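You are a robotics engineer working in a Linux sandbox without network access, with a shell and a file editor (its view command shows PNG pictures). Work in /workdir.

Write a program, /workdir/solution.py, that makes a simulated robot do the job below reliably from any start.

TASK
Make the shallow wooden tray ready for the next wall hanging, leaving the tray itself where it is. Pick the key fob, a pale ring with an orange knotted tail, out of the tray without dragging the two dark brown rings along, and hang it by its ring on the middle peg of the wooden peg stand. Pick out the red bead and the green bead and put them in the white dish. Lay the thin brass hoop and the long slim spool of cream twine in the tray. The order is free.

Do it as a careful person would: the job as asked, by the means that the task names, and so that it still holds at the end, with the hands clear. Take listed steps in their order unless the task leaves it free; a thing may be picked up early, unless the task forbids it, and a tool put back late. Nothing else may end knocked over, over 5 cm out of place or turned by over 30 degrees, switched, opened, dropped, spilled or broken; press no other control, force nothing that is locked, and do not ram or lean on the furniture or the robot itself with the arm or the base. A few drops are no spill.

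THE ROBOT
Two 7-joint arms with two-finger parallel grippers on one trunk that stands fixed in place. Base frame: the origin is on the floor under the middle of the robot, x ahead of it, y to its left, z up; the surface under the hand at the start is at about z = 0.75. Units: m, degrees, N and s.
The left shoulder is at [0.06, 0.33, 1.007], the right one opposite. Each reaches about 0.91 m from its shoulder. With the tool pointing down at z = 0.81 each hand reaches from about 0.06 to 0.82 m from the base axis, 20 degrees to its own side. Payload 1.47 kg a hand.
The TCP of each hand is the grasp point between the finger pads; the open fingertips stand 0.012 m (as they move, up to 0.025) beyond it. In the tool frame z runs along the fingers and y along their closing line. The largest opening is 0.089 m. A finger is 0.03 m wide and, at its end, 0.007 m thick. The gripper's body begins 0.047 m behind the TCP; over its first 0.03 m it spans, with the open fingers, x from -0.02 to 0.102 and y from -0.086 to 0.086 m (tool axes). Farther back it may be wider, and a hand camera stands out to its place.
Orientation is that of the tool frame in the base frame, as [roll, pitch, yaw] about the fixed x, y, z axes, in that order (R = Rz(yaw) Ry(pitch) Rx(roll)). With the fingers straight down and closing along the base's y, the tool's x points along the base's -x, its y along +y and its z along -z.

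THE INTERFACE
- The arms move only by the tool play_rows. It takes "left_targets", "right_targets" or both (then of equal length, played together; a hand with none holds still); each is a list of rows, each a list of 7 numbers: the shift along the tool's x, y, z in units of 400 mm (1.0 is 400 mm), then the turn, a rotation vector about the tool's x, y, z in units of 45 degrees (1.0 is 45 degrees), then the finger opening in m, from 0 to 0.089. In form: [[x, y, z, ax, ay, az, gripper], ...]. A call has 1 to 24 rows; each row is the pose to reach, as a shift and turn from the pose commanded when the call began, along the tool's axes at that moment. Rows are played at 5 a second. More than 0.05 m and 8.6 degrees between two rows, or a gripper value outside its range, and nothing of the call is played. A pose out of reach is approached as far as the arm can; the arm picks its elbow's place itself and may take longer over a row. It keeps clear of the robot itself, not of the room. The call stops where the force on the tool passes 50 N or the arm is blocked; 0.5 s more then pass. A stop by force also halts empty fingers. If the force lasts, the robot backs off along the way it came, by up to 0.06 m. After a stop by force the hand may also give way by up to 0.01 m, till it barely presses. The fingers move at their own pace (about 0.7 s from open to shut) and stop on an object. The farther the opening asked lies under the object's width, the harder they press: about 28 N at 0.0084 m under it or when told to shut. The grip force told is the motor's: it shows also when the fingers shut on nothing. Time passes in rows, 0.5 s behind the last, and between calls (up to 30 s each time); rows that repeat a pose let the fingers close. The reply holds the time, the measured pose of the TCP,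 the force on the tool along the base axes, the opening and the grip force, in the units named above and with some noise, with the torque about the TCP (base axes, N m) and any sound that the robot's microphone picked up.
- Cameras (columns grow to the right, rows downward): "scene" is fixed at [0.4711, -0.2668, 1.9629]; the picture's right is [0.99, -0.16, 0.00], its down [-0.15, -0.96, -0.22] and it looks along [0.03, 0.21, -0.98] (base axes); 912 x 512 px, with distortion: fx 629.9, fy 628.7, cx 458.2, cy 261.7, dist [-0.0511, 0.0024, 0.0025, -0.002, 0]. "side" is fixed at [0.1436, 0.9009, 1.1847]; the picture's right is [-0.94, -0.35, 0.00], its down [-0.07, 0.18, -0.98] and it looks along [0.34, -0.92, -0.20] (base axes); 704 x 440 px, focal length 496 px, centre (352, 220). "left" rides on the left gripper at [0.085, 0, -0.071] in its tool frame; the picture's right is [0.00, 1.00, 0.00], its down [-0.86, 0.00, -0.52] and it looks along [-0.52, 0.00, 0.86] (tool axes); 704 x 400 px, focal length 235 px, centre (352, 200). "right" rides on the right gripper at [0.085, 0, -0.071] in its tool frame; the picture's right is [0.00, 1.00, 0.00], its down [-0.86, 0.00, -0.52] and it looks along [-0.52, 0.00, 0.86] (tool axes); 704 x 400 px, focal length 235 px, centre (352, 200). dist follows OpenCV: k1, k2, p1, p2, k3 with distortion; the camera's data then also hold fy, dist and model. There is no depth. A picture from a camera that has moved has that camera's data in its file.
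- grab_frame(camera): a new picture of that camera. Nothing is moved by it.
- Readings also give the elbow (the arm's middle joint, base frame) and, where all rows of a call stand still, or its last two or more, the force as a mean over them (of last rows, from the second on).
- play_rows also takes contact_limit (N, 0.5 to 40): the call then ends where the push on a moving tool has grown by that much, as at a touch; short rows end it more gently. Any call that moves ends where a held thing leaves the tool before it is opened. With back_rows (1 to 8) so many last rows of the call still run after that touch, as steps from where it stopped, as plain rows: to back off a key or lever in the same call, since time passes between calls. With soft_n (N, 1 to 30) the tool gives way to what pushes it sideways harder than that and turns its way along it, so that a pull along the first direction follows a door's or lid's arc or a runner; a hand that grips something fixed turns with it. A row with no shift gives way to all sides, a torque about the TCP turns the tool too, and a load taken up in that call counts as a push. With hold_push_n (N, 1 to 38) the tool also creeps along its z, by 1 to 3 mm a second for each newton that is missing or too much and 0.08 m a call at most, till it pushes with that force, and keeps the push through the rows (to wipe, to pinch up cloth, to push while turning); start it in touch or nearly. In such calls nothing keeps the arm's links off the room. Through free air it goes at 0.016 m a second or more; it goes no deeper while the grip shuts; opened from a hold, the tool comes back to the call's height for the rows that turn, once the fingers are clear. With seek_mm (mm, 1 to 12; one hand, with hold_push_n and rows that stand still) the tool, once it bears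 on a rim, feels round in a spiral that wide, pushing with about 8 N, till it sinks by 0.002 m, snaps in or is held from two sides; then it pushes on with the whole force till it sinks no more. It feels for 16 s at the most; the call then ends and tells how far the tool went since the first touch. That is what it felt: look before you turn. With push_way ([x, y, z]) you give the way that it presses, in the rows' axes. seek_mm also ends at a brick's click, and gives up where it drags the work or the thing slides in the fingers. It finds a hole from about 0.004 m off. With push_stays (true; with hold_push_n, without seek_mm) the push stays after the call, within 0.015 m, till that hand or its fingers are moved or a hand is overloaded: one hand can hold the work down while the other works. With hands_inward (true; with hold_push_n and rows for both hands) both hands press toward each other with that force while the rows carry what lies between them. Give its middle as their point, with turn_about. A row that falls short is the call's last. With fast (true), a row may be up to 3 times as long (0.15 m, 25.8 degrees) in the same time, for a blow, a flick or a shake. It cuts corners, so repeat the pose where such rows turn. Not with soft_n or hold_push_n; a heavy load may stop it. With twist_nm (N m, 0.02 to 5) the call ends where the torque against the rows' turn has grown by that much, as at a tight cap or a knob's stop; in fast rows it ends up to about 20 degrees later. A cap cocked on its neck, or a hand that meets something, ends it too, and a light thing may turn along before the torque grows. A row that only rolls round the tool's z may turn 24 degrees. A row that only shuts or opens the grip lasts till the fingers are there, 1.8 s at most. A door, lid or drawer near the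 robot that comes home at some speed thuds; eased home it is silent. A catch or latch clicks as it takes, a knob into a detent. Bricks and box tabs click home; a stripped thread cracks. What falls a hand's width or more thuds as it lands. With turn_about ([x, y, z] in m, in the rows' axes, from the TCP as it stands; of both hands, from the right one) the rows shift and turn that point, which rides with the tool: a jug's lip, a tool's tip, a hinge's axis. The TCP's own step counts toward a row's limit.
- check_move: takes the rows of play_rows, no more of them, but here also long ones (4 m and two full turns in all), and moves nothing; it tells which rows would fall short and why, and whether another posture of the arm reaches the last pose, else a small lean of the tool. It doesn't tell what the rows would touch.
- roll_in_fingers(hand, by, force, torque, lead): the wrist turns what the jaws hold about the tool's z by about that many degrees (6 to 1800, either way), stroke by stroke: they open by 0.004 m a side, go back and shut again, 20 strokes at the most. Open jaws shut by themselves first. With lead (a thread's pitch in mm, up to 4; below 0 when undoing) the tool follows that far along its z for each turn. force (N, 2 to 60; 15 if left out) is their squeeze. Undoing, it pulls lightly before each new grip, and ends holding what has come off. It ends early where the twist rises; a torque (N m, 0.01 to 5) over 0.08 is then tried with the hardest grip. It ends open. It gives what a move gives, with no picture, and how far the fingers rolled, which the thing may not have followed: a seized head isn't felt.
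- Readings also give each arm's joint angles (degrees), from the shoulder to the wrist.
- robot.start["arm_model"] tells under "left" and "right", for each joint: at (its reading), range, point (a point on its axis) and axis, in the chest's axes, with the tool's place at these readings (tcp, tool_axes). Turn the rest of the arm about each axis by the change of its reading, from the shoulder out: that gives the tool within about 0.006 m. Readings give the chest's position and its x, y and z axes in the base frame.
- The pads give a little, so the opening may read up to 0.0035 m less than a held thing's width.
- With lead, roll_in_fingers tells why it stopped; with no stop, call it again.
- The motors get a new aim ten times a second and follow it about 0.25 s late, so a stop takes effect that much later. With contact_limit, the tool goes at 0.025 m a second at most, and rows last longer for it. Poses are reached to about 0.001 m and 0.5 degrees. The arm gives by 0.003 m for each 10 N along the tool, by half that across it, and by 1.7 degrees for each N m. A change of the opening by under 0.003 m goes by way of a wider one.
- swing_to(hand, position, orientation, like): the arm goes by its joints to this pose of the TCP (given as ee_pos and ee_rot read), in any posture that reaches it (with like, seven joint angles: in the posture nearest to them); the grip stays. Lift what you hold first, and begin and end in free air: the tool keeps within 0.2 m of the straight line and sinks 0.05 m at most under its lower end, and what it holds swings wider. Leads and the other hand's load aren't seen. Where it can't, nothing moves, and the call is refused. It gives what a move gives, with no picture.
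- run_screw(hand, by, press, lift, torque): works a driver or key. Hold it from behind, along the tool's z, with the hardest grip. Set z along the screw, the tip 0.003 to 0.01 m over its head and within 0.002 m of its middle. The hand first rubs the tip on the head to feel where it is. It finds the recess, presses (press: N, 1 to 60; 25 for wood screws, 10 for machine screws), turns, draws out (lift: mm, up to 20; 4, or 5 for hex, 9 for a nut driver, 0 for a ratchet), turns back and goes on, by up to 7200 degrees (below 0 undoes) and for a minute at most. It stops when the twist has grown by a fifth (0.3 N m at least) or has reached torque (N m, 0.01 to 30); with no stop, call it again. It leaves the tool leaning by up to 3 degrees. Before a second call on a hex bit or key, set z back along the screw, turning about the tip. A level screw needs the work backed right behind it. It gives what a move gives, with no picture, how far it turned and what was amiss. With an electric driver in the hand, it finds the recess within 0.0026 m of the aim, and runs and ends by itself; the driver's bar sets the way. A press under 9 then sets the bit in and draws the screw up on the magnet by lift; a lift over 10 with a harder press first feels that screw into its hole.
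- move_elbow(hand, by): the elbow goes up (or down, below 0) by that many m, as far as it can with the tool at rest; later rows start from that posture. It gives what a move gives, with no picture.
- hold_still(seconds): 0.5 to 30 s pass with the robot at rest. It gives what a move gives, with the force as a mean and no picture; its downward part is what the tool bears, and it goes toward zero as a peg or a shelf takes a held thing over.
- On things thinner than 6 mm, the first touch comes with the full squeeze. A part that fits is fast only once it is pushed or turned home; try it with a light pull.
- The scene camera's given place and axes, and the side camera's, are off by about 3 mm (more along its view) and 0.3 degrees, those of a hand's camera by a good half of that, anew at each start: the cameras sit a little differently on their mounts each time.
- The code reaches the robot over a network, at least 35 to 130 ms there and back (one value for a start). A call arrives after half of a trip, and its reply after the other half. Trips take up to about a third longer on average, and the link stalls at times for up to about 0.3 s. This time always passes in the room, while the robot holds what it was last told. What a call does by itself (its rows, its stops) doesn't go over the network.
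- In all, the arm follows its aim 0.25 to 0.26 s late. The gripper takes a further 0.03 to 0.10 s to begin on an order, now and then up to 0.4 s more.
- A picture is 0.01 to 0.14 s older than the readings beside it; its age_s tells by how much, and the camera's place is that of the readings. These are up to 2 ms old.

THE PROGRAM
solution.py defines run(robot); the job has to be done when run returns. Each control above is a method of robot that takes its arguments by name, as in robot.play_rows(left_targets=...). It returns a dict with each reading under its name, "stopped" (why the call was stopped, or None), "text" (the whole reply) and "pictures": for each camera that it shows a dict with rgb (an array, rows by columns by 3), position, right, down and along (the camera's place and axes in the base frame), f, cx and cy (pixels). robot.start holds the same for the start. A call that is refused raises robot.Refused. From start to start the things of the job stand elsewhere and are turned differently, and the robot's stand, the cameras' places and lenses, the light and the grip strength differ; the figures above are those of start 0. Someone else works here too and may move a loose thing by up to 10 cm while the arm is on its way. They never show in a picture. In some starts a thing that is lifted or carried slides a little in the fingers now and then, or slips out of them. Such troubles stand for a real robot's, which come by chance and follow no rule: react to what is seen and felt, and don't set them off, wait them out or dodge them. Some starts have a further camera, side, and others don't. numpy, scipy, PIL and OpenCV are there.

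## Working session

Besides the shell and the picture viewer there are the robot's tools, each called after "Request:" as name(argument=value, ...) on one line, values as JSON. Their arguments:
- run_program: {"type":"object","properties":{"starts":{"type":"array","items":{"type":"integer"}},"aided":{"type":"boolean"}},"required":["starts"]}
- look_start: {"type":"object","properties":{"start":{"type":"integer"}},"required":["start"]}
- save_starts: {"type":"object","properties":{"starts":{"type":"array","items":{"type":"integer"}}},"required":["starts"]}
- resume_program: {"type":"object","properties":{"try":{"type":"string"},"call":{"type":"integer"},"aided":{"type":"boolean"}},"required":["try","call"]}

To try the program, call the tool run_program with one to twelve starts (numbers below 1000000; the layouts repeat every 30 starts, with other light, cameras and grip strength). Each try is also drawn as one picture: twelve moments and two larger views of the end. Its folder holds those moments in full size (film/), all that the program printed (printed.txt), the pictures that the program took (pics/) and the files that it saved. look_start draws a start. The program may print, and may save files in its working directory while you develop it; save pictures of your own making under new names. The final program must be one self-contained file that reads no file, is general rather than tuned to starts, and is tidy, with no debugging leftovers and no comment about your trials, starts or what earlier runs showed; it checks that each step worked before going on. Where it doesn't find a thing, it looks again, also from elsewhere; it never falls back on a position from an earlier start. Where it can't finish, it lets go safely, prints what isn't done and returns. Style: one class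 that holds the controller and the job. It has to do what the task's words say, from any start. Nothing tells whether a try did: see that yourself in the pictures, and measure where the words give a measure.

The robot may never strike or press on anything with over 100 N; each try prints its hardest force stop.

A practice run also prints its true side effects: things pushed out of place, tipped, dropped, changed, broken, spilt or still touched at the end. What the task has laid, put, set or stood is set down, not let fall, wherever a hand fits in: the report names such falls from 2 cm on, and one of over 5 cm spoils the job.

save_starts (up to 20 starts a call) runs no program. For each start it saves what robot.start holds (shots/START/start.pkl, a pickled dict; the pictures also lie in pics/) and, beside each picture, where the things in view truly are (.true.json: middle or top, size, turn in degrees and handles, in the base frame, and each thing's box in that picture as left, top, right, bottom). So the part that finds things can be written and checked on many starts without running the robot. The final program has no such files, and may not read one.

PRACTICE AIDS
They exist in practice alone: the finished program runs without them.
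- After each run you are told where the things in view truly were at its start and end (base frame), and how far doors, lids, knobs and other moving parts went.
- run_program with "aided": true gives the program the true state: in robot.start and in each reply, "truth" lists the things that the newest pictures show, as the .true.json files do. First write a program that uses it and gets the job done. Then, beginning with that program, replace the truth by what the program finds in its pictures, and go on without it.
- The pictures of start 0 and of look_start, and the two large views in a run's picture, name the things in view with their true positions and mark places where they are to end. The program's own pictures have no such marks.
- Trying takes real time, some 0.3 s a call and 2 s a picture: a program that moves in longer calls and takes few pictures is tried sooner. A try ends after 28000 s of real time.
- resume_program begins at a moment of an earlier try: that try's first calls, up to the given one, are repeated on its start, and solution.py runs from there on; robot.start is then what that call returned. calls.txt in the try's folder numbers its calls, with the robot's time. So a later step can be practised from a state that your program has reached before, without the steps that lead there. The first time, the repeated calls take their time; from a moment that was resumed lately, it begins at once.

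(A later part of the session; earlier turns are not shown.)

```bash
cd /workdir; cut -c1-230 runs/017_start1/printed.txt | sed -n 1,230p
```

```text
  t=5.7 l n=24 [0.377, 0.428, 1.109, -7.212, 14.45] e=[1.3, 0.7, 1.2] w=0.0888 F=[0.7, 0.1, -0.5] j=[-12, -39, -6, 131, 2, 75, -25]   
  t=6.7 l n=2 [0.38, 0.44, 1.1, -0.048, 15.0] e=[0.0, -0.7, -0.1] w=0.0888 F=[0.5, -0.5, -0.2] j=[-15, -39, -5, 133, 2, 72, -20]   
  t=12.2 r n=24 [0.379, -0.429, 1.106, 7.1, 14.398] e=[0.5, -0.3, 0.1] w=0.0887 F=[0.5, 0.4, -0.1] j=[13, -43, -23, 131, -13, 75, -11]   
  t=13.2 r n=2 [0.38, -0.44, 1.1, 0.076, 14.95] e=[0.2, -0.8, 0.0] w=0.0887 F=[-0.2, 0.0, -0.4] j=[10, -43, -22, 132, -13, 73, -6]   
    find dish in left half 0.6: e=(-2.1,5.0) a=2/90 s=0.89 0.3s
    find dish in right half 0.6: e=(-1.6,-0.8) a=3/90 s=0.83 0.2s
  t=31.5 r n=14 [0.488, -0.067, 0.864, 31.483, 25.0] e=[-1.8, -1.0, -2.9] w=0.0887 F=[0.5, 0.5, -0.6] j=[36, 4, -5, 142, 0, 9, 0]   
  pic 1 right
    find dish in 1 half 0.12: e=(-0.4,-1.6) a=1/90 s=0.80 0.1s
    find tray in left half 0.6: e=(-2.8,3.5) a=94/-86 s=0.76 | e=(385.4,-89.1) a=91/-86 s=0.65 6.6s
    find tray in right half 0.6: e=(-1.4,-2.8) a=94/-86 s=0.75 | e=(748.2,-380.9) a=175/-86 s=0.54 6.6s
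  t=46.8 r n=7 [0.304, -0.053, 0.866, 48.696, 25.1] e=[0.1, -0.3, 1.5] w=0.0887 F=[-0.6, -0.6, -0.2] j=[46, -22, 4, 168, 6, 9, -4]   
  pic 2 right
    find tray in 2 half 0.12: e=(0.6,-1.5) a=94/-86 s=0.71 | e=(-11.1,-80.0) a=88/-86 s=0.38 1.3s
    rings ['e=(-1.2,-5.4) a=-0/-86 s=0.84', 'e=(-0.5,-6.1) a=0/-86 s=0.86']
    find red bead in 2 half 0.12: e=(1.1,-0.5) a=1/-86 s=0.92 | e=(-72.0,-11.4) a=1/-86 s=0.18 0.1s
    find green bead in 2 half 0.12: e=(1.6,0.0) a=1/-86 s=0.89 | e=(-125.4,3.5) a=0/-86 s=0.00 0.1s
    find fob in 2 half 0.12: e=(1.1,-1.0) a=94/94 s=0.83 | e=(-5.0,-97.9) a=-111/94 s=0.49 1.3s
== red bead
  t=51.2 r n=4 [0.344, -0.059, 0.864, 43.705, 24.8] e=[0.4, -0.3, -1.1] w=0.0887 F=[-0.2, 0.0, 0.2] j=[41, -16, 3, 163, 5, 8, -4]   
  pic 3 right
    find red bead in 3 half 0.12: e=(0.6,-0.5) a=1/-86 s=0.99 | e=(-72.1,-11.4) a=2/-86 s=0.19 0.0s
    find tray in 3 half 0.1: e=(1.3,-2.3) a=94/-86 s=0.69 | e=(-37.8,-41.7) a=5/-86 s=0.41 1.5s
    rings ['e=(-0.5,-6.0) a=1/-86 s=0.82', 'e=(0.8,-5.7) a=0/-86 s=0.83']
    find green bead in 3 half 0.12: e=(1.3,0.2) a=2/-86 s=0.91 | e=(-126.7,-1.3) a=0/-86 s=0.00 0.1s
    find fob in 3 half 0.12: e=(0.9,-1.3) a=94/94 s=0.84 | e=(-4.1,-97.6) a=-109/94 s=0.53 1.2s
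  t=56.6 r n=8 [0.401, -0.003, 0.828, 10.886, 0.05] e=[-0.3, 0.2, 0.8] w=0.0436 F=[-0.1, 1.0, -0.1] j=[29, 12, 15, 127, -5, 41, 36]   
  pic 4 right
    find red bead in 4 half 0.02: e=(-0.4,-1.5) a=1/-86 s=0.91 0.0s
  t=57.8 r n=2 [0.4, -0.004, 0.828, 10.886, 0.05] e=[-0.3, 0.2, 0.8] w=0.0436 F=[-0.4, 0.3, -0.4] j=[29, 12, 15, 127, -5, 41, 36]   
  t=59.6 r n=6 [0.401, -0.004, 0.8, 10.893, 0.075] e=[0.6, 0.6, -0.3] w=0.0436 F=[-0.8, 0.1, 0.5] j=[32, 16, 11, 128, -5, 37, 36] {'contact_limit': 2}  
  t=61.6 r n=7 [0.401, -0.004, 0.784, 10.897, 0.087] e=[-0.3, -0.1, 0.5] w=0.0436 F=[-1.0, 0.4, -0.5] j=[33, 18, 11, 128, -6, 34, 37] {'contact_limit': 2}  
  t=63.6 r n=5 [0.4, -0.004, 0.784, 10.899, 0.094] e=[-0.2, -0.1, 0.2] w=0.0244 F=[0.2, -0.3, 0.2] j=[33, 18, 11, 128, -6, 34, 37]   
  t=65.0 r n=4 [0.4, -0.004, 0.828, 10.886, -0.05] e=[-0.3, 0.3, 0.0] w=0.0244 F=[-0.6, 0.3, 0.0] j=[32, 12, 12, 127, -4, 42, 36]   
  t=67.0 r n=7 [0.491, -0.072, 0.828, 30.772, 30.0] e=[0.7, 0.9, 0.5] w=0.0244 F=[-0.5, 0.4, 1.4] j=[27, 11, -2, 144, -28, -6, 24]   
  pic 5 right
    find dish in 5 half 0.12: e=(-1.9,-3.1) a=3/90 s=0.61 | e=(-40.9,-10.0) a=-2/90 s=0.34 0.1s
  t=69.8 r n=5 [0.542, -0.057, 0.827, 30.736, -0.1] e=[0.5, -0.1, -1.1] w=0.0244 F=[0.0, -0.4, -0.8] j=[10, 27, 22, 107, -13, 49, 8]   
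  t=72.0 r n=8 [0.542, -0.058, 0.792, 30.718, -0.1] e=[-0.0, -0.8, 0.3] w=0.0244 F=[-0.4, -0.9, -0.4] j=[9, 31, 22, 108, -16, 44, 9] {'contact_limit': 2}  
  t=73.8 r n=7 [0.542, -0.058, 0.783, 30.7, -0.1] e=[-0.1, -0.2, 7.3] w=0.0244 F=[0.0, 0.3, 0.4] j=[9, 32, 22, 108, -17, 43, 10] {'contact_limit': 2} stopped in row 6 (right hand): the force on the tool changed by as much as was a
  t=75.4 r n=5 [0.542, -0.058, 0.783, 30.7, -0.05] e=[0.0, 0.1, 0.0] w=0.032 F=[-0.4, -0.2, 0.3] j=[10, 32, 22, 108, -17, 43, 10]   
  t=77.0 r n=5 [0.543, -0.057, 0.828, 30.736, -0.0] e=[1.4, 0.6, -0.6] w=0.032 F=[0.5, 0.3, -0.2] j=[9, 28, 23, 106, -14, 49, 9]   
  t=78.8 r n=6 [0.472, -0.097, 0.865, 29.543, 25.0] e=[-0.3, 0.3, -0.7] w=0.0887 F=[0.6, -0.2, -0.7] j=[1, -1, 29, 148, 3, 8, -2]   
  pic 6 right
    find red bead in 6 half 0.12: e=(0.7,-0.3) a=1/-67 s=0.93 | e=(17.2,10.2) a=0/-86 s=0.00 0.1s
    find dish in 6 half 0.1: e=(-0.1,-2.1) a=2/90 s=0.78 | e=(-27.7,1.3) a=-1/90 s=0.39 0.1s
== green bead
  t=80.9 r n=6 [0.342, -0.117, 0.865, 37.112, 24.95] e=[-1.4, -0.8, 0.3] w=0.0887 F=[0.0, -1.0, -0.8] j=[23, -26, 22, 170, 32, 12, -21]   
  pic 7 right
    find green bead in 7 half 0.12: e=(1.3,-0.3) a=2/-86 s=0.84 | e=(-125.7,4.2) a=0/-86 s=0.00 0.1s
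    find tray in 7 half 0.1: e=(0.6,-1.8) a=94/-86 s=0.69 | e=(-38.1,-43.8) a=4/-86 s=0.37 2.0s
    rings ['e=(-0.3,-6.5) a=-2/-86 s=0.91', 'e=(-0.2,-6.7) a=-0/-86 s=0.83']
    find red bead in 7 half 0.12: e=(-71.4,-13.4) a=1/-86 s=0.21 | e=(-73.5,12.2) a=-1/-86 s=0.16 0.1s
    find fob in 7 half 0.12: e=(0.8,-1.2) a=94/94 s=0.83 | e=(-0.7,-101.6) a=-101/94 s=0.54 1.7s
  t=87.3 r n=8 [0.406, -0.068, 0.829, 2.187, 0.1] e=[0.3, 0.5, 1.2] w=0.0442 F=[-0.9, 0.8, -0.1] j=[-11, 9, 48, 135, -11, 40, 43]   
  pic 8 right
    find green bead in 8 half 0.02: e=(-0.7,-0.8) a=0/-86 s=0.97 0.0s
  t=88.6 r n=2 [0.404, -0.069, 0.828, 2.187, 0.15] e=[-0.2, 0.4, 0.3] w=0.0442 F=[0.0, 0.3, 0.1] j=[-11, 8, 49, 136, -10, 39, 43]   
  t=90.4 r n=6 [0.404, -0.069, 0.8, 2.193, 0.175] e=[0.1, -0.9, -0.7] w=0.0442 F=[0.2, 0.8, -0.3] j=[-9, 14, 45, 136, -17, 35, 48] {'contact_limit': 2}  
  t=92.4 r n=7 [0.404, -0.069, 0.784, 2.196, 0.188] e=[-0.2, -0.0, -0.4] w=0.0442 F=[-0.1, -0.2, -0.2] j=[-7, 16, 43, 136, -21, 33, 50] {'contact_limit': 2}  
  t=94.4 r n=5 [0.404, -0.069, 0.784, 2.198, 0.094] e=[0.3, -0.4, 0.1] w=0.0244 F=[0.2, 0.9, -0.4] j=[-7, 16, 43, 136, -20, 33, 50]   
  t=95.9 r n=4 [0.405, -0.068, 0.828, 2.187, -0.1] e=[0.7, 0.8, -0.2] w=0.0244 F=[0.1, 0.2, -0.2] j=[-11, 9, 48, 135, -10, 40, 42]   
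  t=98.1 r n=8 [0.491, -0.073, 0.828, 30.796, 30.0] e=[-1.3, -0.8, -0.4] w=0.0244 F=[0.5, 0.2, 0.6] j=[-3, 13, 24, 139, -69, -1, 58]   
  pic 9 right
    find dish in 9 half 0.12: e=(-0.8,-1.9) a=0/90 s=0.68 | e=(-40.2,-9.5) a=1/90 s=0.34 0.1s
  t=100.9 r n=5 [0.596, -0.019, 0.828, 30.898, -0.05] e=[0.6, 2.0, 0.9] w=0.0244 F=[0.3, 0.0, 0.6] j=[0, 45, 41, 86, -32, 61, 18]   
  t=103.1 r n=8 [0.595, -0.019, 0.792, 30.799, -0.125] e=[-0.3, -0.7, -0.3] w=0.0244 F=[0.0, 0.4, 0.8] j=[1, 48, 38, 88, -34, 57, 19] {'contact_limit': 2}  
  t=104.9 r n=7 [0.596, -0.019, 0.783, 30.7, -0.1] e=[0.7, 0.3, 6.7] w=0.0244 F=[0.7, -0.5, 0.6] j=[2, 49, 38, 87, -34, 56, 19] {'contact_limit': 2} stopped in row 6 (right hand): the force on the tool changed by as much as was as
  t=106.5 r n=5 [0.596, -0.019, 0.783, 30.7, -0.15] e=[-0.2, 0.2, 0.1] w=0.0321 F=[-0.6, -0.3, 0.0] j=[1, 49, 38, 87, -34, 56, 18]   
  t=108.1 r n=5 [0.595, -0.02, 0.828, 30.748, -0.05] e=[0.1, -0.5, 0.8] w=0.0321 F=[-0.4, -0.6, -0.1] j=[0, 44, 40, 87, -31, 60, 17]   
  t=109.9 r n=6 [0.526, -0.06, 0.864, 30.167, 25.15] e=[-0.2, -1.1, -1.0] w=0.0887 F=[-0.6, 0.5, -0.8] j=[-18, 14, 45, 133, -34, 14, 26]   
  pic 10 right
    find green bead in 10 half 0.12: e=(0.6,-0.5) a=2/-57 s=0.84 | e=(-52.9,-4.0) a=0/90 s=0.00 0.1s
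    find dish in 10 half 0.1: e=(1.4,-1.5) a=1/90 s=0.81 0.1s
== fob
  t=113.1 r n=9 [0.275, -0.062, 0.865, 51.218, 24.95] e=[-1.9, -2.3, -0.5] w=0.0887 F=[-0.1, 0.1, 1.5] j=[13, -38, 52, 167, 65, 26, -44]   
  pic 11 right
    find fob in 11 half 0.12: e=(0.6,-1.3) a=94/94 s=0.82 | e=(-20.1,-101.7) a=-128/94 s=0.48 1.4s
    find tray in 11 half 0.1: e=(-0.3,-1.6) a=94/-86 s=0.65 | e=(-16.4,-80.8) a=90/-86 s=0.39 1.7s
    rings ['e=(-1.5,-3.1) a=1/-86 s=0.71', 'e=(-1.5,-6.5) a=3/-86 s=0.86']
  t=118.9 r n=9 [0.33, -0.046, 0.829, 93.951, 0.15] e=[1.7, 1.2, 1.3] w=0.0334 F=[-0.3, -0.7, -0.3] j=[-16, -2, 62, 144, 4, 37, -51]   
  pic 12 right
    find fob in 12 half 0.02: e=(0.4,-0.8) a=94/94 s=0.84 0.4s
  t=120.5 r n=2 [0.329, -0.046, 0.828, 93.986, -0.05] e=[0.4, 0.0, -0.2] w=0.0334 F=[-0.1, 0.4, -0.1] j=[-16, -2, 63, 144, 3, 37, -50]   
  t=123.0 r n=9 [0.329, -0.045, 0.787, 93.993, -0.075] e=[-0.6, 1.0, -1.4] w=0.0334 F=[-0.4, 0.1, 0.5] j=[-14, 11, 59, 144, -19, 31, -33] {'contact_limit': 2}  
  t=124.6 r n=7 [0.329, -0.044, 0.781, 93.9, -0.1] e=[0.0, 0.8, 9.2] w=0.0334 F=[0.4, -0.4, 0.0] j=[-13, 13, 57, 144, -22, 30, -31] {'contact_limit': 2} stopped in row 5 (right hand): the force on the tool changed by as much as wa
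  t=126.2 r n=5 [0.328, -0.045, 0.781, 93.95, -0.05] e=[-0.8, -0.5, 0.3] w=0.008 F=[-0.1, -0.2, 3.5] j=[-13, 13, 58, 145, -21, 30, -32]   
  t=127.6 r n=4 [0.329, -0.046, 0.828, 94.036, -0.05] e=[-0.4, -1.3, -0.9] w=0.008 F=[0.3, -0.1, 0.2] j=[-21, -3, 68, 144, 5, 37, -51]   
  t=131.2 r n=15 [0.5, -0.129, 0.827, 0.387, -0.2] e=[1.1, 0.6, -2.0] w=0.008 F=[-0.6, 0.0, -1.2] j=[-15, 19, 41, 123, -18, 44, 37]   
  t=134.9 r n=15 [0.518, -0.13, 1.088, 0.037, 89.951] e=[-0.4, -0.4, 1.0] w=0.008 F=[-0.1, -0.1, -0.4] j=[-58, -79, 73, 157, -15, -36, 84]   
  pic 13 right
    find stand in 13 half 0.13: e=(5.0,-1.6) a=0/0 s=0.67 | e=(5.0,-1.7) a=0/0 s=0.67 1.5s
    held ring [46.3  0.8 20.6] [([0.538, -0.13, 1.096], -90.0, 90)]
  t=139.1 r n=6 [0.613, -0.131, 1.09, 0.086, 90.0] e=[1.6, 0.5, 1.0] w=0.008 F=[-0.1, 0.0, 0.1] j=[-79, -77, 79, 140, -13, -40, 85]   
  pic 14 right
    find stand in 14 half 0.02: e=(3.8,-7.1) a=3/0 s=0.57 | e=(3.9,-7.2) a=3/0 s=0.57 0.7s
    held ring [47.4  0.9 21.5] [([0.634, -0.13, 1.097], -90.0, 91)]
  t=142.1 r n=4 [0.645, -0.142, 1.088, 3.371, 89.989] e=[-0.5, 1.0, -0.6] w=0.008 F=[-0.3, -0.2, -0.8] j=[-89, -76, 82, 135, -12, -48, 84]   
  t=144.3 r n=18 [0.668, -0.14, 1.088, 3.5, 90.096] e=[-44.6, -1.3, -0.2] w=0.008 F=[-1.8, 0.7, -1.1] j=[-93, -76, 83, 130, -12, -47, 85] {'contact_limit': 2} stopped in row 8 (right hand): the force on the tool changed by as much
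fob: the ring bumped against the peg.
  t=146.7 r n=9 [0.562, -0.147, 1.088, 3.45, 90.039] e=[0.4, -0.6, -0.4] w=0.008 F=[-0.3, 0.2, -0.3] j=[-73, -77, 76, 151, -14, -49, 83]   
  t=148.1 r n=4 [0.522, -0.152, 1.088, 3.371, 89.986] e=[1.2, -0.9, 0.3] w=0.008 F=[0.6, -0.3, -0.1] j=[-65, -78, 73, 159, -16, -48, 83]   
  pic 15 right
    find stand in 15 half 0.13: e=(4.6,0.6) a=-2/0 s=0.67 | e=(4.6,0.6) a=-2/0 s=0.67 1.8s
    held ring [46.5  1.1 20.7] [([0.543, -0.151, 1.095], -86.0, 91)]
  t=152.8 r n=6 [0.612, -0.123, 1.089, -1.889, 89.925] e=[-0.6, 0.9, -0.7] w=0.008 F=[0.3, 0.1, 0.2] j=[-77, -78, 79, 140, -13, -36, 87]   
  pic 16 right
    find stand in 16 half 0.02: e=(4.2,-5.6) a=3/0 s=0.59 | e=(4.2,-5.7) a=3/0 s=0.59 0.7s
    held ring [47.8  1.  22.1] [([0.632, -0.123, 1.095], -92.0, 90)]
  t=155.8 r n=4 [0.645, -0.14, 1.088, 2.513, 90.0] e=[0.3, -0.0, 0.0] w=0.008 F=[0.2, 0.6, 0.0] j=[-88, -77, 81, 135, -12, -46, 86]   
  t=158.0 r n=18 [0.669, -0.138, 1.089, 2.4, 90.064] e=[-42.7, -1.5, 1.0] w=0.008 F=[-1.5, 0.3, 0.3] j=[-92, -76, 83, 130, -12, -45, 85] {'contact_limit': 2} stopped in row 8 (right hand): the force on the tool changed by as much 
fob: the ring bumped against the peg.
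  t=160.4 r n=9 [0.562, -0.144, 1.089, 2.4, 90.032] e=[0.2, -1.8, -0.6] w=0.008 F=[0.2, -0.9, 0.1] j=[-72, -77, 76, 151, -13, -46, 83]   
  t=161.9 r n=4 [0.521, -0.147, 1.088, 2.463, 90.0] e=[-0.5, -1.0, -0.4] w=0.008 F=[-0.3, 0.1, -1.2] j=[-63, -79, 73, 159, -15, -45, 83]   
  pic 17 right
    find stand in 17 half 0.13: e=(4.0,0.9) a=-2/0 s=0.66 | e=(4.1,0.9) a=-2/0 s=0.66 1.6s
    held ring [46.5  1.1 20.3] [([0.541, -0.147, 1.094], -87.0, 91)]
  t=166.2 r n=6 [0.612, -0.122, 1.089, -1.854, 90.024] e=[0.8, 1.7, -0.7] w=0.008 F=[-0.1, 0.3, -0.6] j=[-77, -78, 80, 140, -12, -36, 86]   
  pic 18 right
    find stand in 18 half 0.02: e=(4.2,-4.0) a=2/0 s=0.58 | e=(4.2,-3.9) a=2/0 s=0.58 0.7s
    held ring [47.6  0.6 21. ] [([0.633, -0.121, 1.095], -92.0, 91)]
  t=169.2 r n=4 [0.646, -0.136, 1.088, 1.623, 89.997] e=[-1.0, 0.2, -1.1] w=0.008 F=[-0.7, -0.8, -0.4] j=[-87, -76, 82, 135, -11, -44, 85]   
  t=173.4 r n=18 [0.713, -0.135, 1.089, 1.623, 89.996] e=[0.3, -0.2, 0.9] w=0.008 F=[0.3, 0.4, 0.0] j=[-99, -76, 85, 120, -11, -41, 85] {'contact_limit': 2}  
  t=175.6 r n=15 [0.713, -0.134, 1.078, 1.7, 90.039] e=[-0.2, 0.3, 17.1] w=0.008 F=[-0.7, 1.0, 1.1] j=[-99, -78, 86, 121, -9, -42, 85] {'contact_limit': 2} stopped in row 8 (right hand): the force on the tool changed by as much as
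  t=177.2 r n=5 [0.713, -0.135, 1.078, 1.7, 90.036] e=[0.7, -1.1, 0.2] w=0.0398 F=[0.3, -0.4, 0.2] j=[-99, -78, 86, 121, -9, -42, 85]   
  t=179.9 r n=10 [0.541, -0.139, 1.076, 1.373, 90.04] e=[-0.3, 1.3, -1.3] w=0.0398 F=[0.5, -0.1, 0.0] j=[-66, -79, 78, 155, -10, -43, 83]   
  t=181.1 r n=3 [0.542, -0.139, 1.076, 1.423, 90.044] e=[-0.2, 0.8, 0.2] w=0.0887 F=[-0.6, -0.9, 0.9] j=[-66, -79, 78, 155, -10, -43, 83]   
   TRUTH pic 19 knotted key fob [0.633, -0.121, 1.095] -> [0.733, -0.131, 1.079] yaw -88.0 tilt 90
  pic 19 right
    find stand in 19 half 0.12: e=(4.1,-3.6) a=1/0 s=0.67 | e=(4.0,-3.6) a=1/0 s=0.67 1.4s
    tail 1.00
== hoop
    find hoop in left half 0.6: e=(-2.2,6.8) a=-1/-94 s=0.46 | e=(-31.3,402.0) a=-0/-94 s=0.08 0.2s
    find hoop in right half 0.6: e=(-0.3,2.3) a=2/-94 s=0.52 | e=(-32.3,408.1) a=-1/-94 s=0.06 0.2s
  t=186.1 r n=12 [0.35, -0.327, 0.866, 0.645, 17.527] e=[0.2, -0.1, 2.6] w=0.0887 F=[0.0, 0.7, 0.8] j=[-69, -27, 50, 151, -135, -38, 126]   
  pic 20 right
    find hoop in 20 half 0.12: e=(0.2,-1.1) a=3/-94 s=0.83 | e=(-26.0,-112.6) a=2/-94 s=0.09 0.1s
  t=188.1 r n=5 [0.415, -0.27, 0.828, 2.84, -0.2] e=[-0.5, 0.0, -0.6] w=0.0198 F=[0.3, 0.7, -0.4] j=[-117, -37, 109, 121, -136, -54, 143]   
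  pic 21 right
    find hoop in 21 half 0.02: e=(-0.1,-0.7) a=2/-94 s=0.88 0.1s
  t=189.3 r n=2 [0.415, -0.27, 0.828, 2.839, 0.05] e=[-0.4, -0.6, -0.6] w=0.0198 F=[0.1, -0.4, 0.5] j=[-117, -37, 109, 122, -135, -54, 143]   
  t=191.7 r n=9 [0.415, -0.271, 0.783, 2.82, 0.025] e=[1.2, -1.2, -0.1] w=0.0198 F=[-0.4, 0.7, -0.4] j=[-123, -40, 116, 124, -130, -49, 138] {'contact_limit': 2}  
  t=193.5 r n=7 [0.416, -0.271, 0.775, 2.9, -0.0] e=[0.3, -0.3, 8.3] w=0.0198 F=[-0.6, 0.1, 0.4] j=[-123, -41, 116, 124, -128, -48, 137] {'contact_limit': 2} stopped in row 6 (right hand): the force on the tool changed by as much 
  t=194.7 r n=3 [0.416, -0.271, 0.774, 2.85, -0.0] e=[0.1, -0.1, 1.4] w=0.0198 F=[-1.0, 0.1, 2.9] j=[-123, -41, 116, 124, -128, -48, 137]   
  t=196.5 r n=5 [0.416, -0.271, 0.775, 2.875, 0.05] e=[0.5, -0.2, 0.4] w=0.0076 F=[1.3, -0.8, 4.6] j=[-124, -41, 116, 124, -128, -48, 137]   
  t=197.9 r n=4 [0.415, -0.27, 0.818, 2.839, 0.05] e=[0.2, -0.2, -0.7] w=0.0076 F=[0.3, -0.3, -0.4] j=[-118, -38, 110, 122, -134, -53, 141]   
  t=203.0 r n=11 [0.354, 0.013, 0.817, 2.82, -0.05] e=[0.1, -1.0, -2.5] w=0.0076 F=[-0.1, -0.2, -0.1] j=[-85, -69, 98, 101, -110, -78, 175]   
  pic 22 right
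    find tray in 22 half 0.12: e=(0.5,-2.1) a=94/-86 s=0.66 | e=(-47.2,33.5) a=0/-86 s=0.42 1.7s
    rings ['e=(2.0,-5.4) a=-2/-86 s=0.80', 'e=(3.8,-3.9) a=-1/-86 s=0.79']
    find hoop in 22 half 0.03: e=(-0.0,2.7) a=-0/-93 s=0.60 0.0s
  t=207.8 r n=1 [0.354, 0.008, 0.817, 2.81, 0.0] e=[0.1, 0.3, -1.1] w=0.0076 F=[0.0, 1.4, 0.4] j=[-85, -68, 98, 102, -110, -78, 174]   
  t=209.7 r n=6 [0.354, 0.009, 0.788, 2.805, -0.05] e=[-0.6, 0.8, -0.6] w=0.0076 F=[0.3, 0.5, 0.0] j=[-85, -71, 101, 103, -107, -76, 174] {'contact_limit': 2}  
  t=211.3 r n=7 [0.354, 0.009, 0.781, 2.8, 0.0] e=[-0.5, -0.2, 9.0] w=0.0076 F=[0.5, -0.6, 0.2] j=[-85, -71, 101, 103, -107, -75, 173] {'contact_limit': 2} stopped in row 5 (right hand): the force on the tool changed by as much as
  t=212.9 r n=5 [0.354, 0.008, 0.781, 2.8, -0.0] e=[0.5, -0.9, 0.2] w=0.0153 F=[-0.7, 0.3, 0.1] j=[-85, -71, 101, 103, -107, -75, 173]   
  t=214.5 r n=5 [0.355, 0.009, 0.828, 2.81, -0.0] e=[0.5, 0.8, -0.5] w=0.0153 F=[0.0, -0.8, 0.1] j=[-85, -68, 97, 101, -110, -80, 175]   
  t=216.9 r n=9 [0.298, -0.102, 0.864, 43.8, 25.0] e=[0.3, 0.4, -1.0] w=0.0888 F=[1.0, -0.3, 0.1] j=[-47, -44, 65, 157, -102, -50, 97]   
   TRUTH pic 23 brass hoop [0.357, -0.045, 0.792] -> [0.356, -0.048, 0.758] yaw -93.0 tilt 0
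  pic 23 right
    find hoop in 23 half 0.12: e=(1.4,-0.2) a=1/-93 s=0.56 | e=(46.5,-12.0) a=2/-93 s=0.13 0.1s
    find tray in 23 half 0.1: e=(0.2,-0.9) a=94/-86 s=0.71 | e=(43.9,-35.9) a=4/-86 s=0.50 1.6s
    rings ['e=(2.0,-5.4) a=-2/-86 s=0.80', 'e=(-0.8,-6.6) a=-0/-86 s=0.87']
== spool
    find spool in left half 0.6: e=(28.0,52.0) a=0/-124 s=0.56 | e=(-278.0,232.0) a=0/-124 s=0.55 0.0s
    find spool in right half 0.6: e=(10.0,16.0) a=0/-124 s=0.51 | e=(-89.0,-200.0) a=0/-124 s=0.44 0.0s
  t=222.1 r n=13 [0.38, -0.44, 1.1, -0.098, 15.0] e=[-0.4, 0.4, -0.2] w=0.0888 F=[-0.6, -0.7, -0.5] j=[-101, -23, 55, 106, -150, -78, 130]   
  t=225.1 l n=12 [0.662, 0.367, 0.865, 3.533, 24.9] e=[-0.0, -0.6, -0.8] w=0.0888 F=[-0.2, 0.1, 0.7] j=[-6, 20, 3, 120, -3, 16, 2]   
  pic 24 left
    find spool in 24 half 0.12: e=(0.1,-2.3) a=147/-124 s=0.88 | e=(-26.5,93.2) a=92/-124 s=0.50 0.6s
  t=227.3 l n=4 [0.633, 0.319, 0.866, -1.096, 25.0] e=[-1.5, 0.4, 1.5] w=0.0888 F=[-0.8, -0.9, 0.1] j=[-3, 15, 4, 127, -4, 14, 3]   
  pic 25 left
    find spool in 25 half 0.12: e=(-0.4,-3.8) a=149/-124 s=0.86 | e=(-23.0,97.6) a=90/-124 s=0.46 0.6s
  t=230.1 l n=7 [0.714, 0.316, 0.828, -30.675, 15.15] e=[1.1, -0.3, -0.6] w=0.0562 F=[-0.1, 0.1, 0.0] j=[-14, 37, 16, 95, -2, 36, -31]   
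  pic 26 left
    find spool in 26 half 0.02: e=(-3.8,0.3) a=148/-124 s=0.83 0.3s
  t=231.6 l n=2 [0.71, 0.32, 0.828, -31.63, 15.05] e=[-0.2, -0.5, -0.1] w=0.0562 F=[0.2, -0.4, 0.8] j=[-15, 36, 16, 95, -2, 37, -33]   
  t=233.4 l n=6 [0.71, 0.32, 0.801, -31.639, 14.975] e=[0.7, 0.7, -0.2] w=0.0562 F=[0.3, 0.4, 1.0] j=[-14, 39, 15, 96, -2, 34, -33] {'contact_limit': 2}  
  t=235.4 l n=7 [0.71, 0.32, 0.785, -31.644, 14.938] e=[-1.1, -0.1, -0.8] w=0.0562 F=[-0.6, -0.6, -0.4] j=[-14, 41, 15, 96, -3, 32, -33] {'contact_limit': 2}  
  t=237.0 l n=5 [0.71, 0.321, 0.784, -31.646, 14.919] e=[-0.5, 0.4, -0.4] w=0.0377 F=[0.6, 0.6, 0.0] j=[-14, 41, 15, 96, -3, 32, -33]   
  t=238.4 l n=4 [0.711, 0.32, 0.828, -31.629, 14.85] e=[0.8, -0.1, 1.0] w=0.0377 F=[0.4, -0.3, -1.0] j=[-14, 37, 16, 95, -2, 38, -33]   
  t=248.3 l n=17 [0.356, -0.034, 0.828, -51.641, 15.05] e=[0.0, -0.6, 0.0] w=0.0377 F=[-0.1, -0.6, -1.4] j=[17, 7, 33, 141, -10, 18, 6]   
  pic 27 left
    find tray in 27 half 0.12: e=(-1.6,-0.4) a=94/-86 s=0.52 | e=(-39.7,-43.2) a=5/-86 s=0.38 1.3s
  t=258.1 l n=4 [0.356, -0.034, 0.865, -51.631, 15.05] e=[-0.3, -1.4, 1.0] w=0.0377 F=[-0.5, 0.6, -0.2] j=[16, 0, 35, 140, -1, 24, 0]   
  pic 28 left
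    find tray in 28 half 0.12: e=(-1.6,-2.0) a=94/-86 s=0.51 | e=(167.8,-26.6) a=90/-86 s=0.36 1.2s
  t=265.5 l n=6 [0.356, -0.033, 0.99, -51.627, 15.05] e=[0.8, 0.7, -0.7] w=0.0377 F=[-1.1, -0.4, -0.7] j=[17, -14, 32, 130, 10, 47, -9]   
  pic 29 left
    find tray in 29 half 0.12: e=(-38.3,-11.3) a=122/-86 s=0.39 1.1s
  t=270.6 l n=16 [0.71, 0.321, 0.827, -31.717, 15.0] e=[-0.7, 0.9, -1.8] w=0.0377 F=[0.3, -0.3, 0.3] j=[-9, 36, 9, 96, 5, 37, -38]   
  t=272.7 l n=7 [0.709, 0.321, 0.793, -31.721, 15.0] e=[-0.8, -0.0, -0.6] w=0.0377 F=[0.3, 0.2, -0.5] j=[-9, 39, 9, 96, 5, 33, -38] {'contact_limit': 2}  
  t=274.2 l n=7 [0.71, 0.321, 0.788, -31.852, 15.0] e=[0.1, -0.1, 10.6] w=0.0377 F=[-0.9, -0.8, 1.8] j=[-9, 40, 9, 96, 5, 32, -38] {'contact_limit': 2} stopped in row 5 (left hand): the force on the tool changed by as much as was 
  t=275.8 l n=5 [0.71, 0.321, 0.787, -31.789, 15.0] e=[0.0, 0.4, -0.7] w=0.0499 F=[0.5, -0.7, -0.2] j=[-9, 40, 9, 96, 5, 32, -38]   
  t=277.4 l n=5 [0.71, 0.32, 0.828, -31.452, 15.1] e=[-0.0, -0.9, 0.5] w=0.0499 F=[0.8, 0.6, 0.2] j=[-8, 35, 9, 96, 5, 36, -37]   
  t=280.9 l n=14 [0.38, 0.439, 1.101, 0.063, 14.95] e=[-0.1, -1.5, 1.3] w=0.0499 F=[-0.4, -0.7, 0.9] j=[-20, -39, -2, 133, 5, 72, -22]   
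  t=284.3 r n=14 [0.309, -0.056, 0.866, 47.785, 25.1] e=[1.1, 0.3, 2.1] w=0.0888 F=[0.7, 0.1, 0.7] j=[-50, -41, 73, 148, -102, -48, 101]   
   TRUTH pic 30 twine spool [0.36, -0.037, 0.975] -> [0.716, 0.325, 0.772] yaw 65.0 tilt 92
  pic 30 right
    find tray in 30 half 0.12: e=(0.5,-1.5) a=94/-86 s=0.69 | e=(-12.8,-78.7) a=90/-86 s=0.37 1.5s
    rings ['e=(-0.3,-6.1) a=-0/-86 s=0.84', 'e=(0.0,-5.8) a=1/-86 s=0.84']
spool: the tray was not where it had been seen.
  t=287.6 r n=5 [0.309, -0.056, 0.867, 47.785, 25.15] e=[0.5, 0.1, 1.0] w=0.0888 F=[-0.3, 0.3, 0.0] j=[-50, -41, 73, 148, -102, -48, 101]   
  t=288.6 r n=2 [0.309, -0.056, 0.866, 47.785, 25.175] e=[-0.4, 0.9, -0.1] w=0.0888 F=[-0.2, 0.2, -0.5] j=[-50, -41, 73, 148, -102, -48, 101]   
  t=292.1 r n=14 [0.38, -0.439, 1.1, -0.026, 15.1] e=[0.6, 2.4, 0.5] w=0.0888 F=[-1.0, -0.7, -0.4] j=[-99, -23, 54, 106, -150, -78, 130]   
  t=295.1 l n=12 [0.629, 0.323, 0.864, -0.772, 25.0] e=[-0.5, 1.6, -2.5] w=0.0886 F=[-0.3, -0.9, 0.1] j=[-10, 15, 10, 128, -9, 13, 7]   
  pic 31 left
    find spool in 31 half 0.12: e=(1.9,-6.0) a=152/65 s=0.84 | e=(-26.8,96.2) a=114/65 s=0.49 0.6s
  t=297.8 l n=6 [0.719, 0.319, 0.828, -27.913, 14.9] e=[1.7, -0.5, -0.8] w=0.0558 F=[0.2, -0.5, 0.1] j=[-17, 39, 20, 93, -8, 38, -25]   
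  pic 32 left
    find spool in 32 half 0.02: e=(-9.9,3.6) a=148/65 s=0.84 0.3s
  t=299.3 l n=2 [0.706, 0.328, 0.828, -31.895, 14.95] e=[0.3, -0.3, -0.2] w=0.0558 F=[-0.2, -0.7, -0.4] j=[-20, 37, 21, 96, -7, 36, -30]   
  t=301.1 l n=6 [0.706, 0.328, 0.802, -31.886, 15.025] e=[-1.4, -0.1, 1.1] w=0.0558 F=[0.1, 0.0, -0.1] j=[-21, 40, 22, 97, -9, 34, -30] {'contact_limit': 2}  
  t=303.2 l n=7 [0.706, 0.328, 0.785, -31.882, 15.113] e=[0.1, -0.7, 0.2] w=0.0558 F=[0.7, 0.6, 0.2] j=[-20, 41, 22, 97, -9, 32, -30] {'contact_limit': 2}  
  t=304.9 l n=5 [0.705, 0.328, 0.785, -31.902, 15.106] e=[-1.1, -0.5, 0.5] w=0.0401 F=[-0.2, -0.4, 0.5] j=[-20, 41, 21, 98, -10, 31, -29]   
  t=306.3 l n=4 [0.706, 0.329, 0.828, -31.859, 14.9] e=[-0.5, 0.8, -0.2] w=0.0401 F=[0.5, 0.1, -1.1] j=[-21, 37, 23, 96, -8, 37, -30]   
  t=313.9 l n=17 [0.639, 0.259, 0.826, -35.452, 15.2] e=[285.9, 293.6, -1.7] w=0.0398 F=[0.0, -0.3, -0.7] j=[-20, 27, 26, 114, -6, 29, -28]  stopped in row 5 (left hand): the held thing left the tool; the commanded pose is now the
spool: it slipped out of the fingers.
  t=315.5 l n=5 [0.64, 0.26, 0.827, -35.513, 15.1] e=[2.3, 2.0, 1.1] w=0.0519 F=[0.0, 0.3, 0.6] j=[-20, 27, 26, 113, -7, 29, -28]   
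  t=316.5 l n=2 [0.641, 0.261, 0.828, -35.544, 15.05] e=[1.0, 1.0, 0.5] w=0.0519 F=[0.6, 0.6, 0.1] j=[-20, 27, 26, 114, -7, 30, -28]   
  t=318.5 l n=7 [0.559, 0.269, 0.866, -7.051, 25.0] e=[-1.0, 0.9, 1.3] w=0.0888 F=[0.8, 0.8, -0.4] j=[-15, 4, 21, 142, -5, 10, 3]   
   TRUTH pic 33 twine spool [0.716, 0.325, 0.772] -> [0.661, 0.263, 0.774] yaw 72.0 tilt 87
  pic 33 left
    find spool in 33 half 0.12: e=(-6.0,-1.3) a=170/72 s=0.92 | e=(18.4,92.0) a=96/72 s=0.53 0.6s
  t=321.1 l n=5 [0.656, 0.262, 0.827, -9.864, 15.1] e=[1.2, 1.2, -1.0] w=0.056 F=[-0.4, 0.4, -0.1] j=[-10, 27, 16, 112, -13, 28, 5]   
  pic 34 left
    find spool in 34 half 0.02: e=(0.9,0.5) a=169/72 s=0.99 0.2s
  t=322.5 l n=2 [0.662, 0.264, 0.828, -10.451, 14.95] e=[0.6, 0.2, 0.1] w=0.056 F=[0.0, -0.3, -0.1] j=[-10, 28, 17, 110, -13, 29, 4]   
  t=324.3 l n=6 [0.662, 0.263, 0.801, -10.412, 15.025] e=[-0.1, -0.7, 0.6] w=0.056 F=[-0.3, -0.6, 0.1] j=[-9, 31, 15, 110, -14, 25, 6] {'contact_limit': 2}  
  t=326.3 l n=7 [0.662, 0.263, 0.785, -10.393, 15.063] e=[-0.0, -0.2, 0.5] w=0.056 F=[0.3, -0.6, 0.5] j=[-8, 33, 14, 111, -15, 23, 6] {'contact_limit': 2}  
  t=332.8 l n=5 [0.662, 0.263, 0.785, -10.32, 15.181] e=[0.2, 0.1, 0.0] w=0.0395 F=[-0.1, 1.2, 1.6] j=[-8, 33, 14, 111, -15, 23, 6]   
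```

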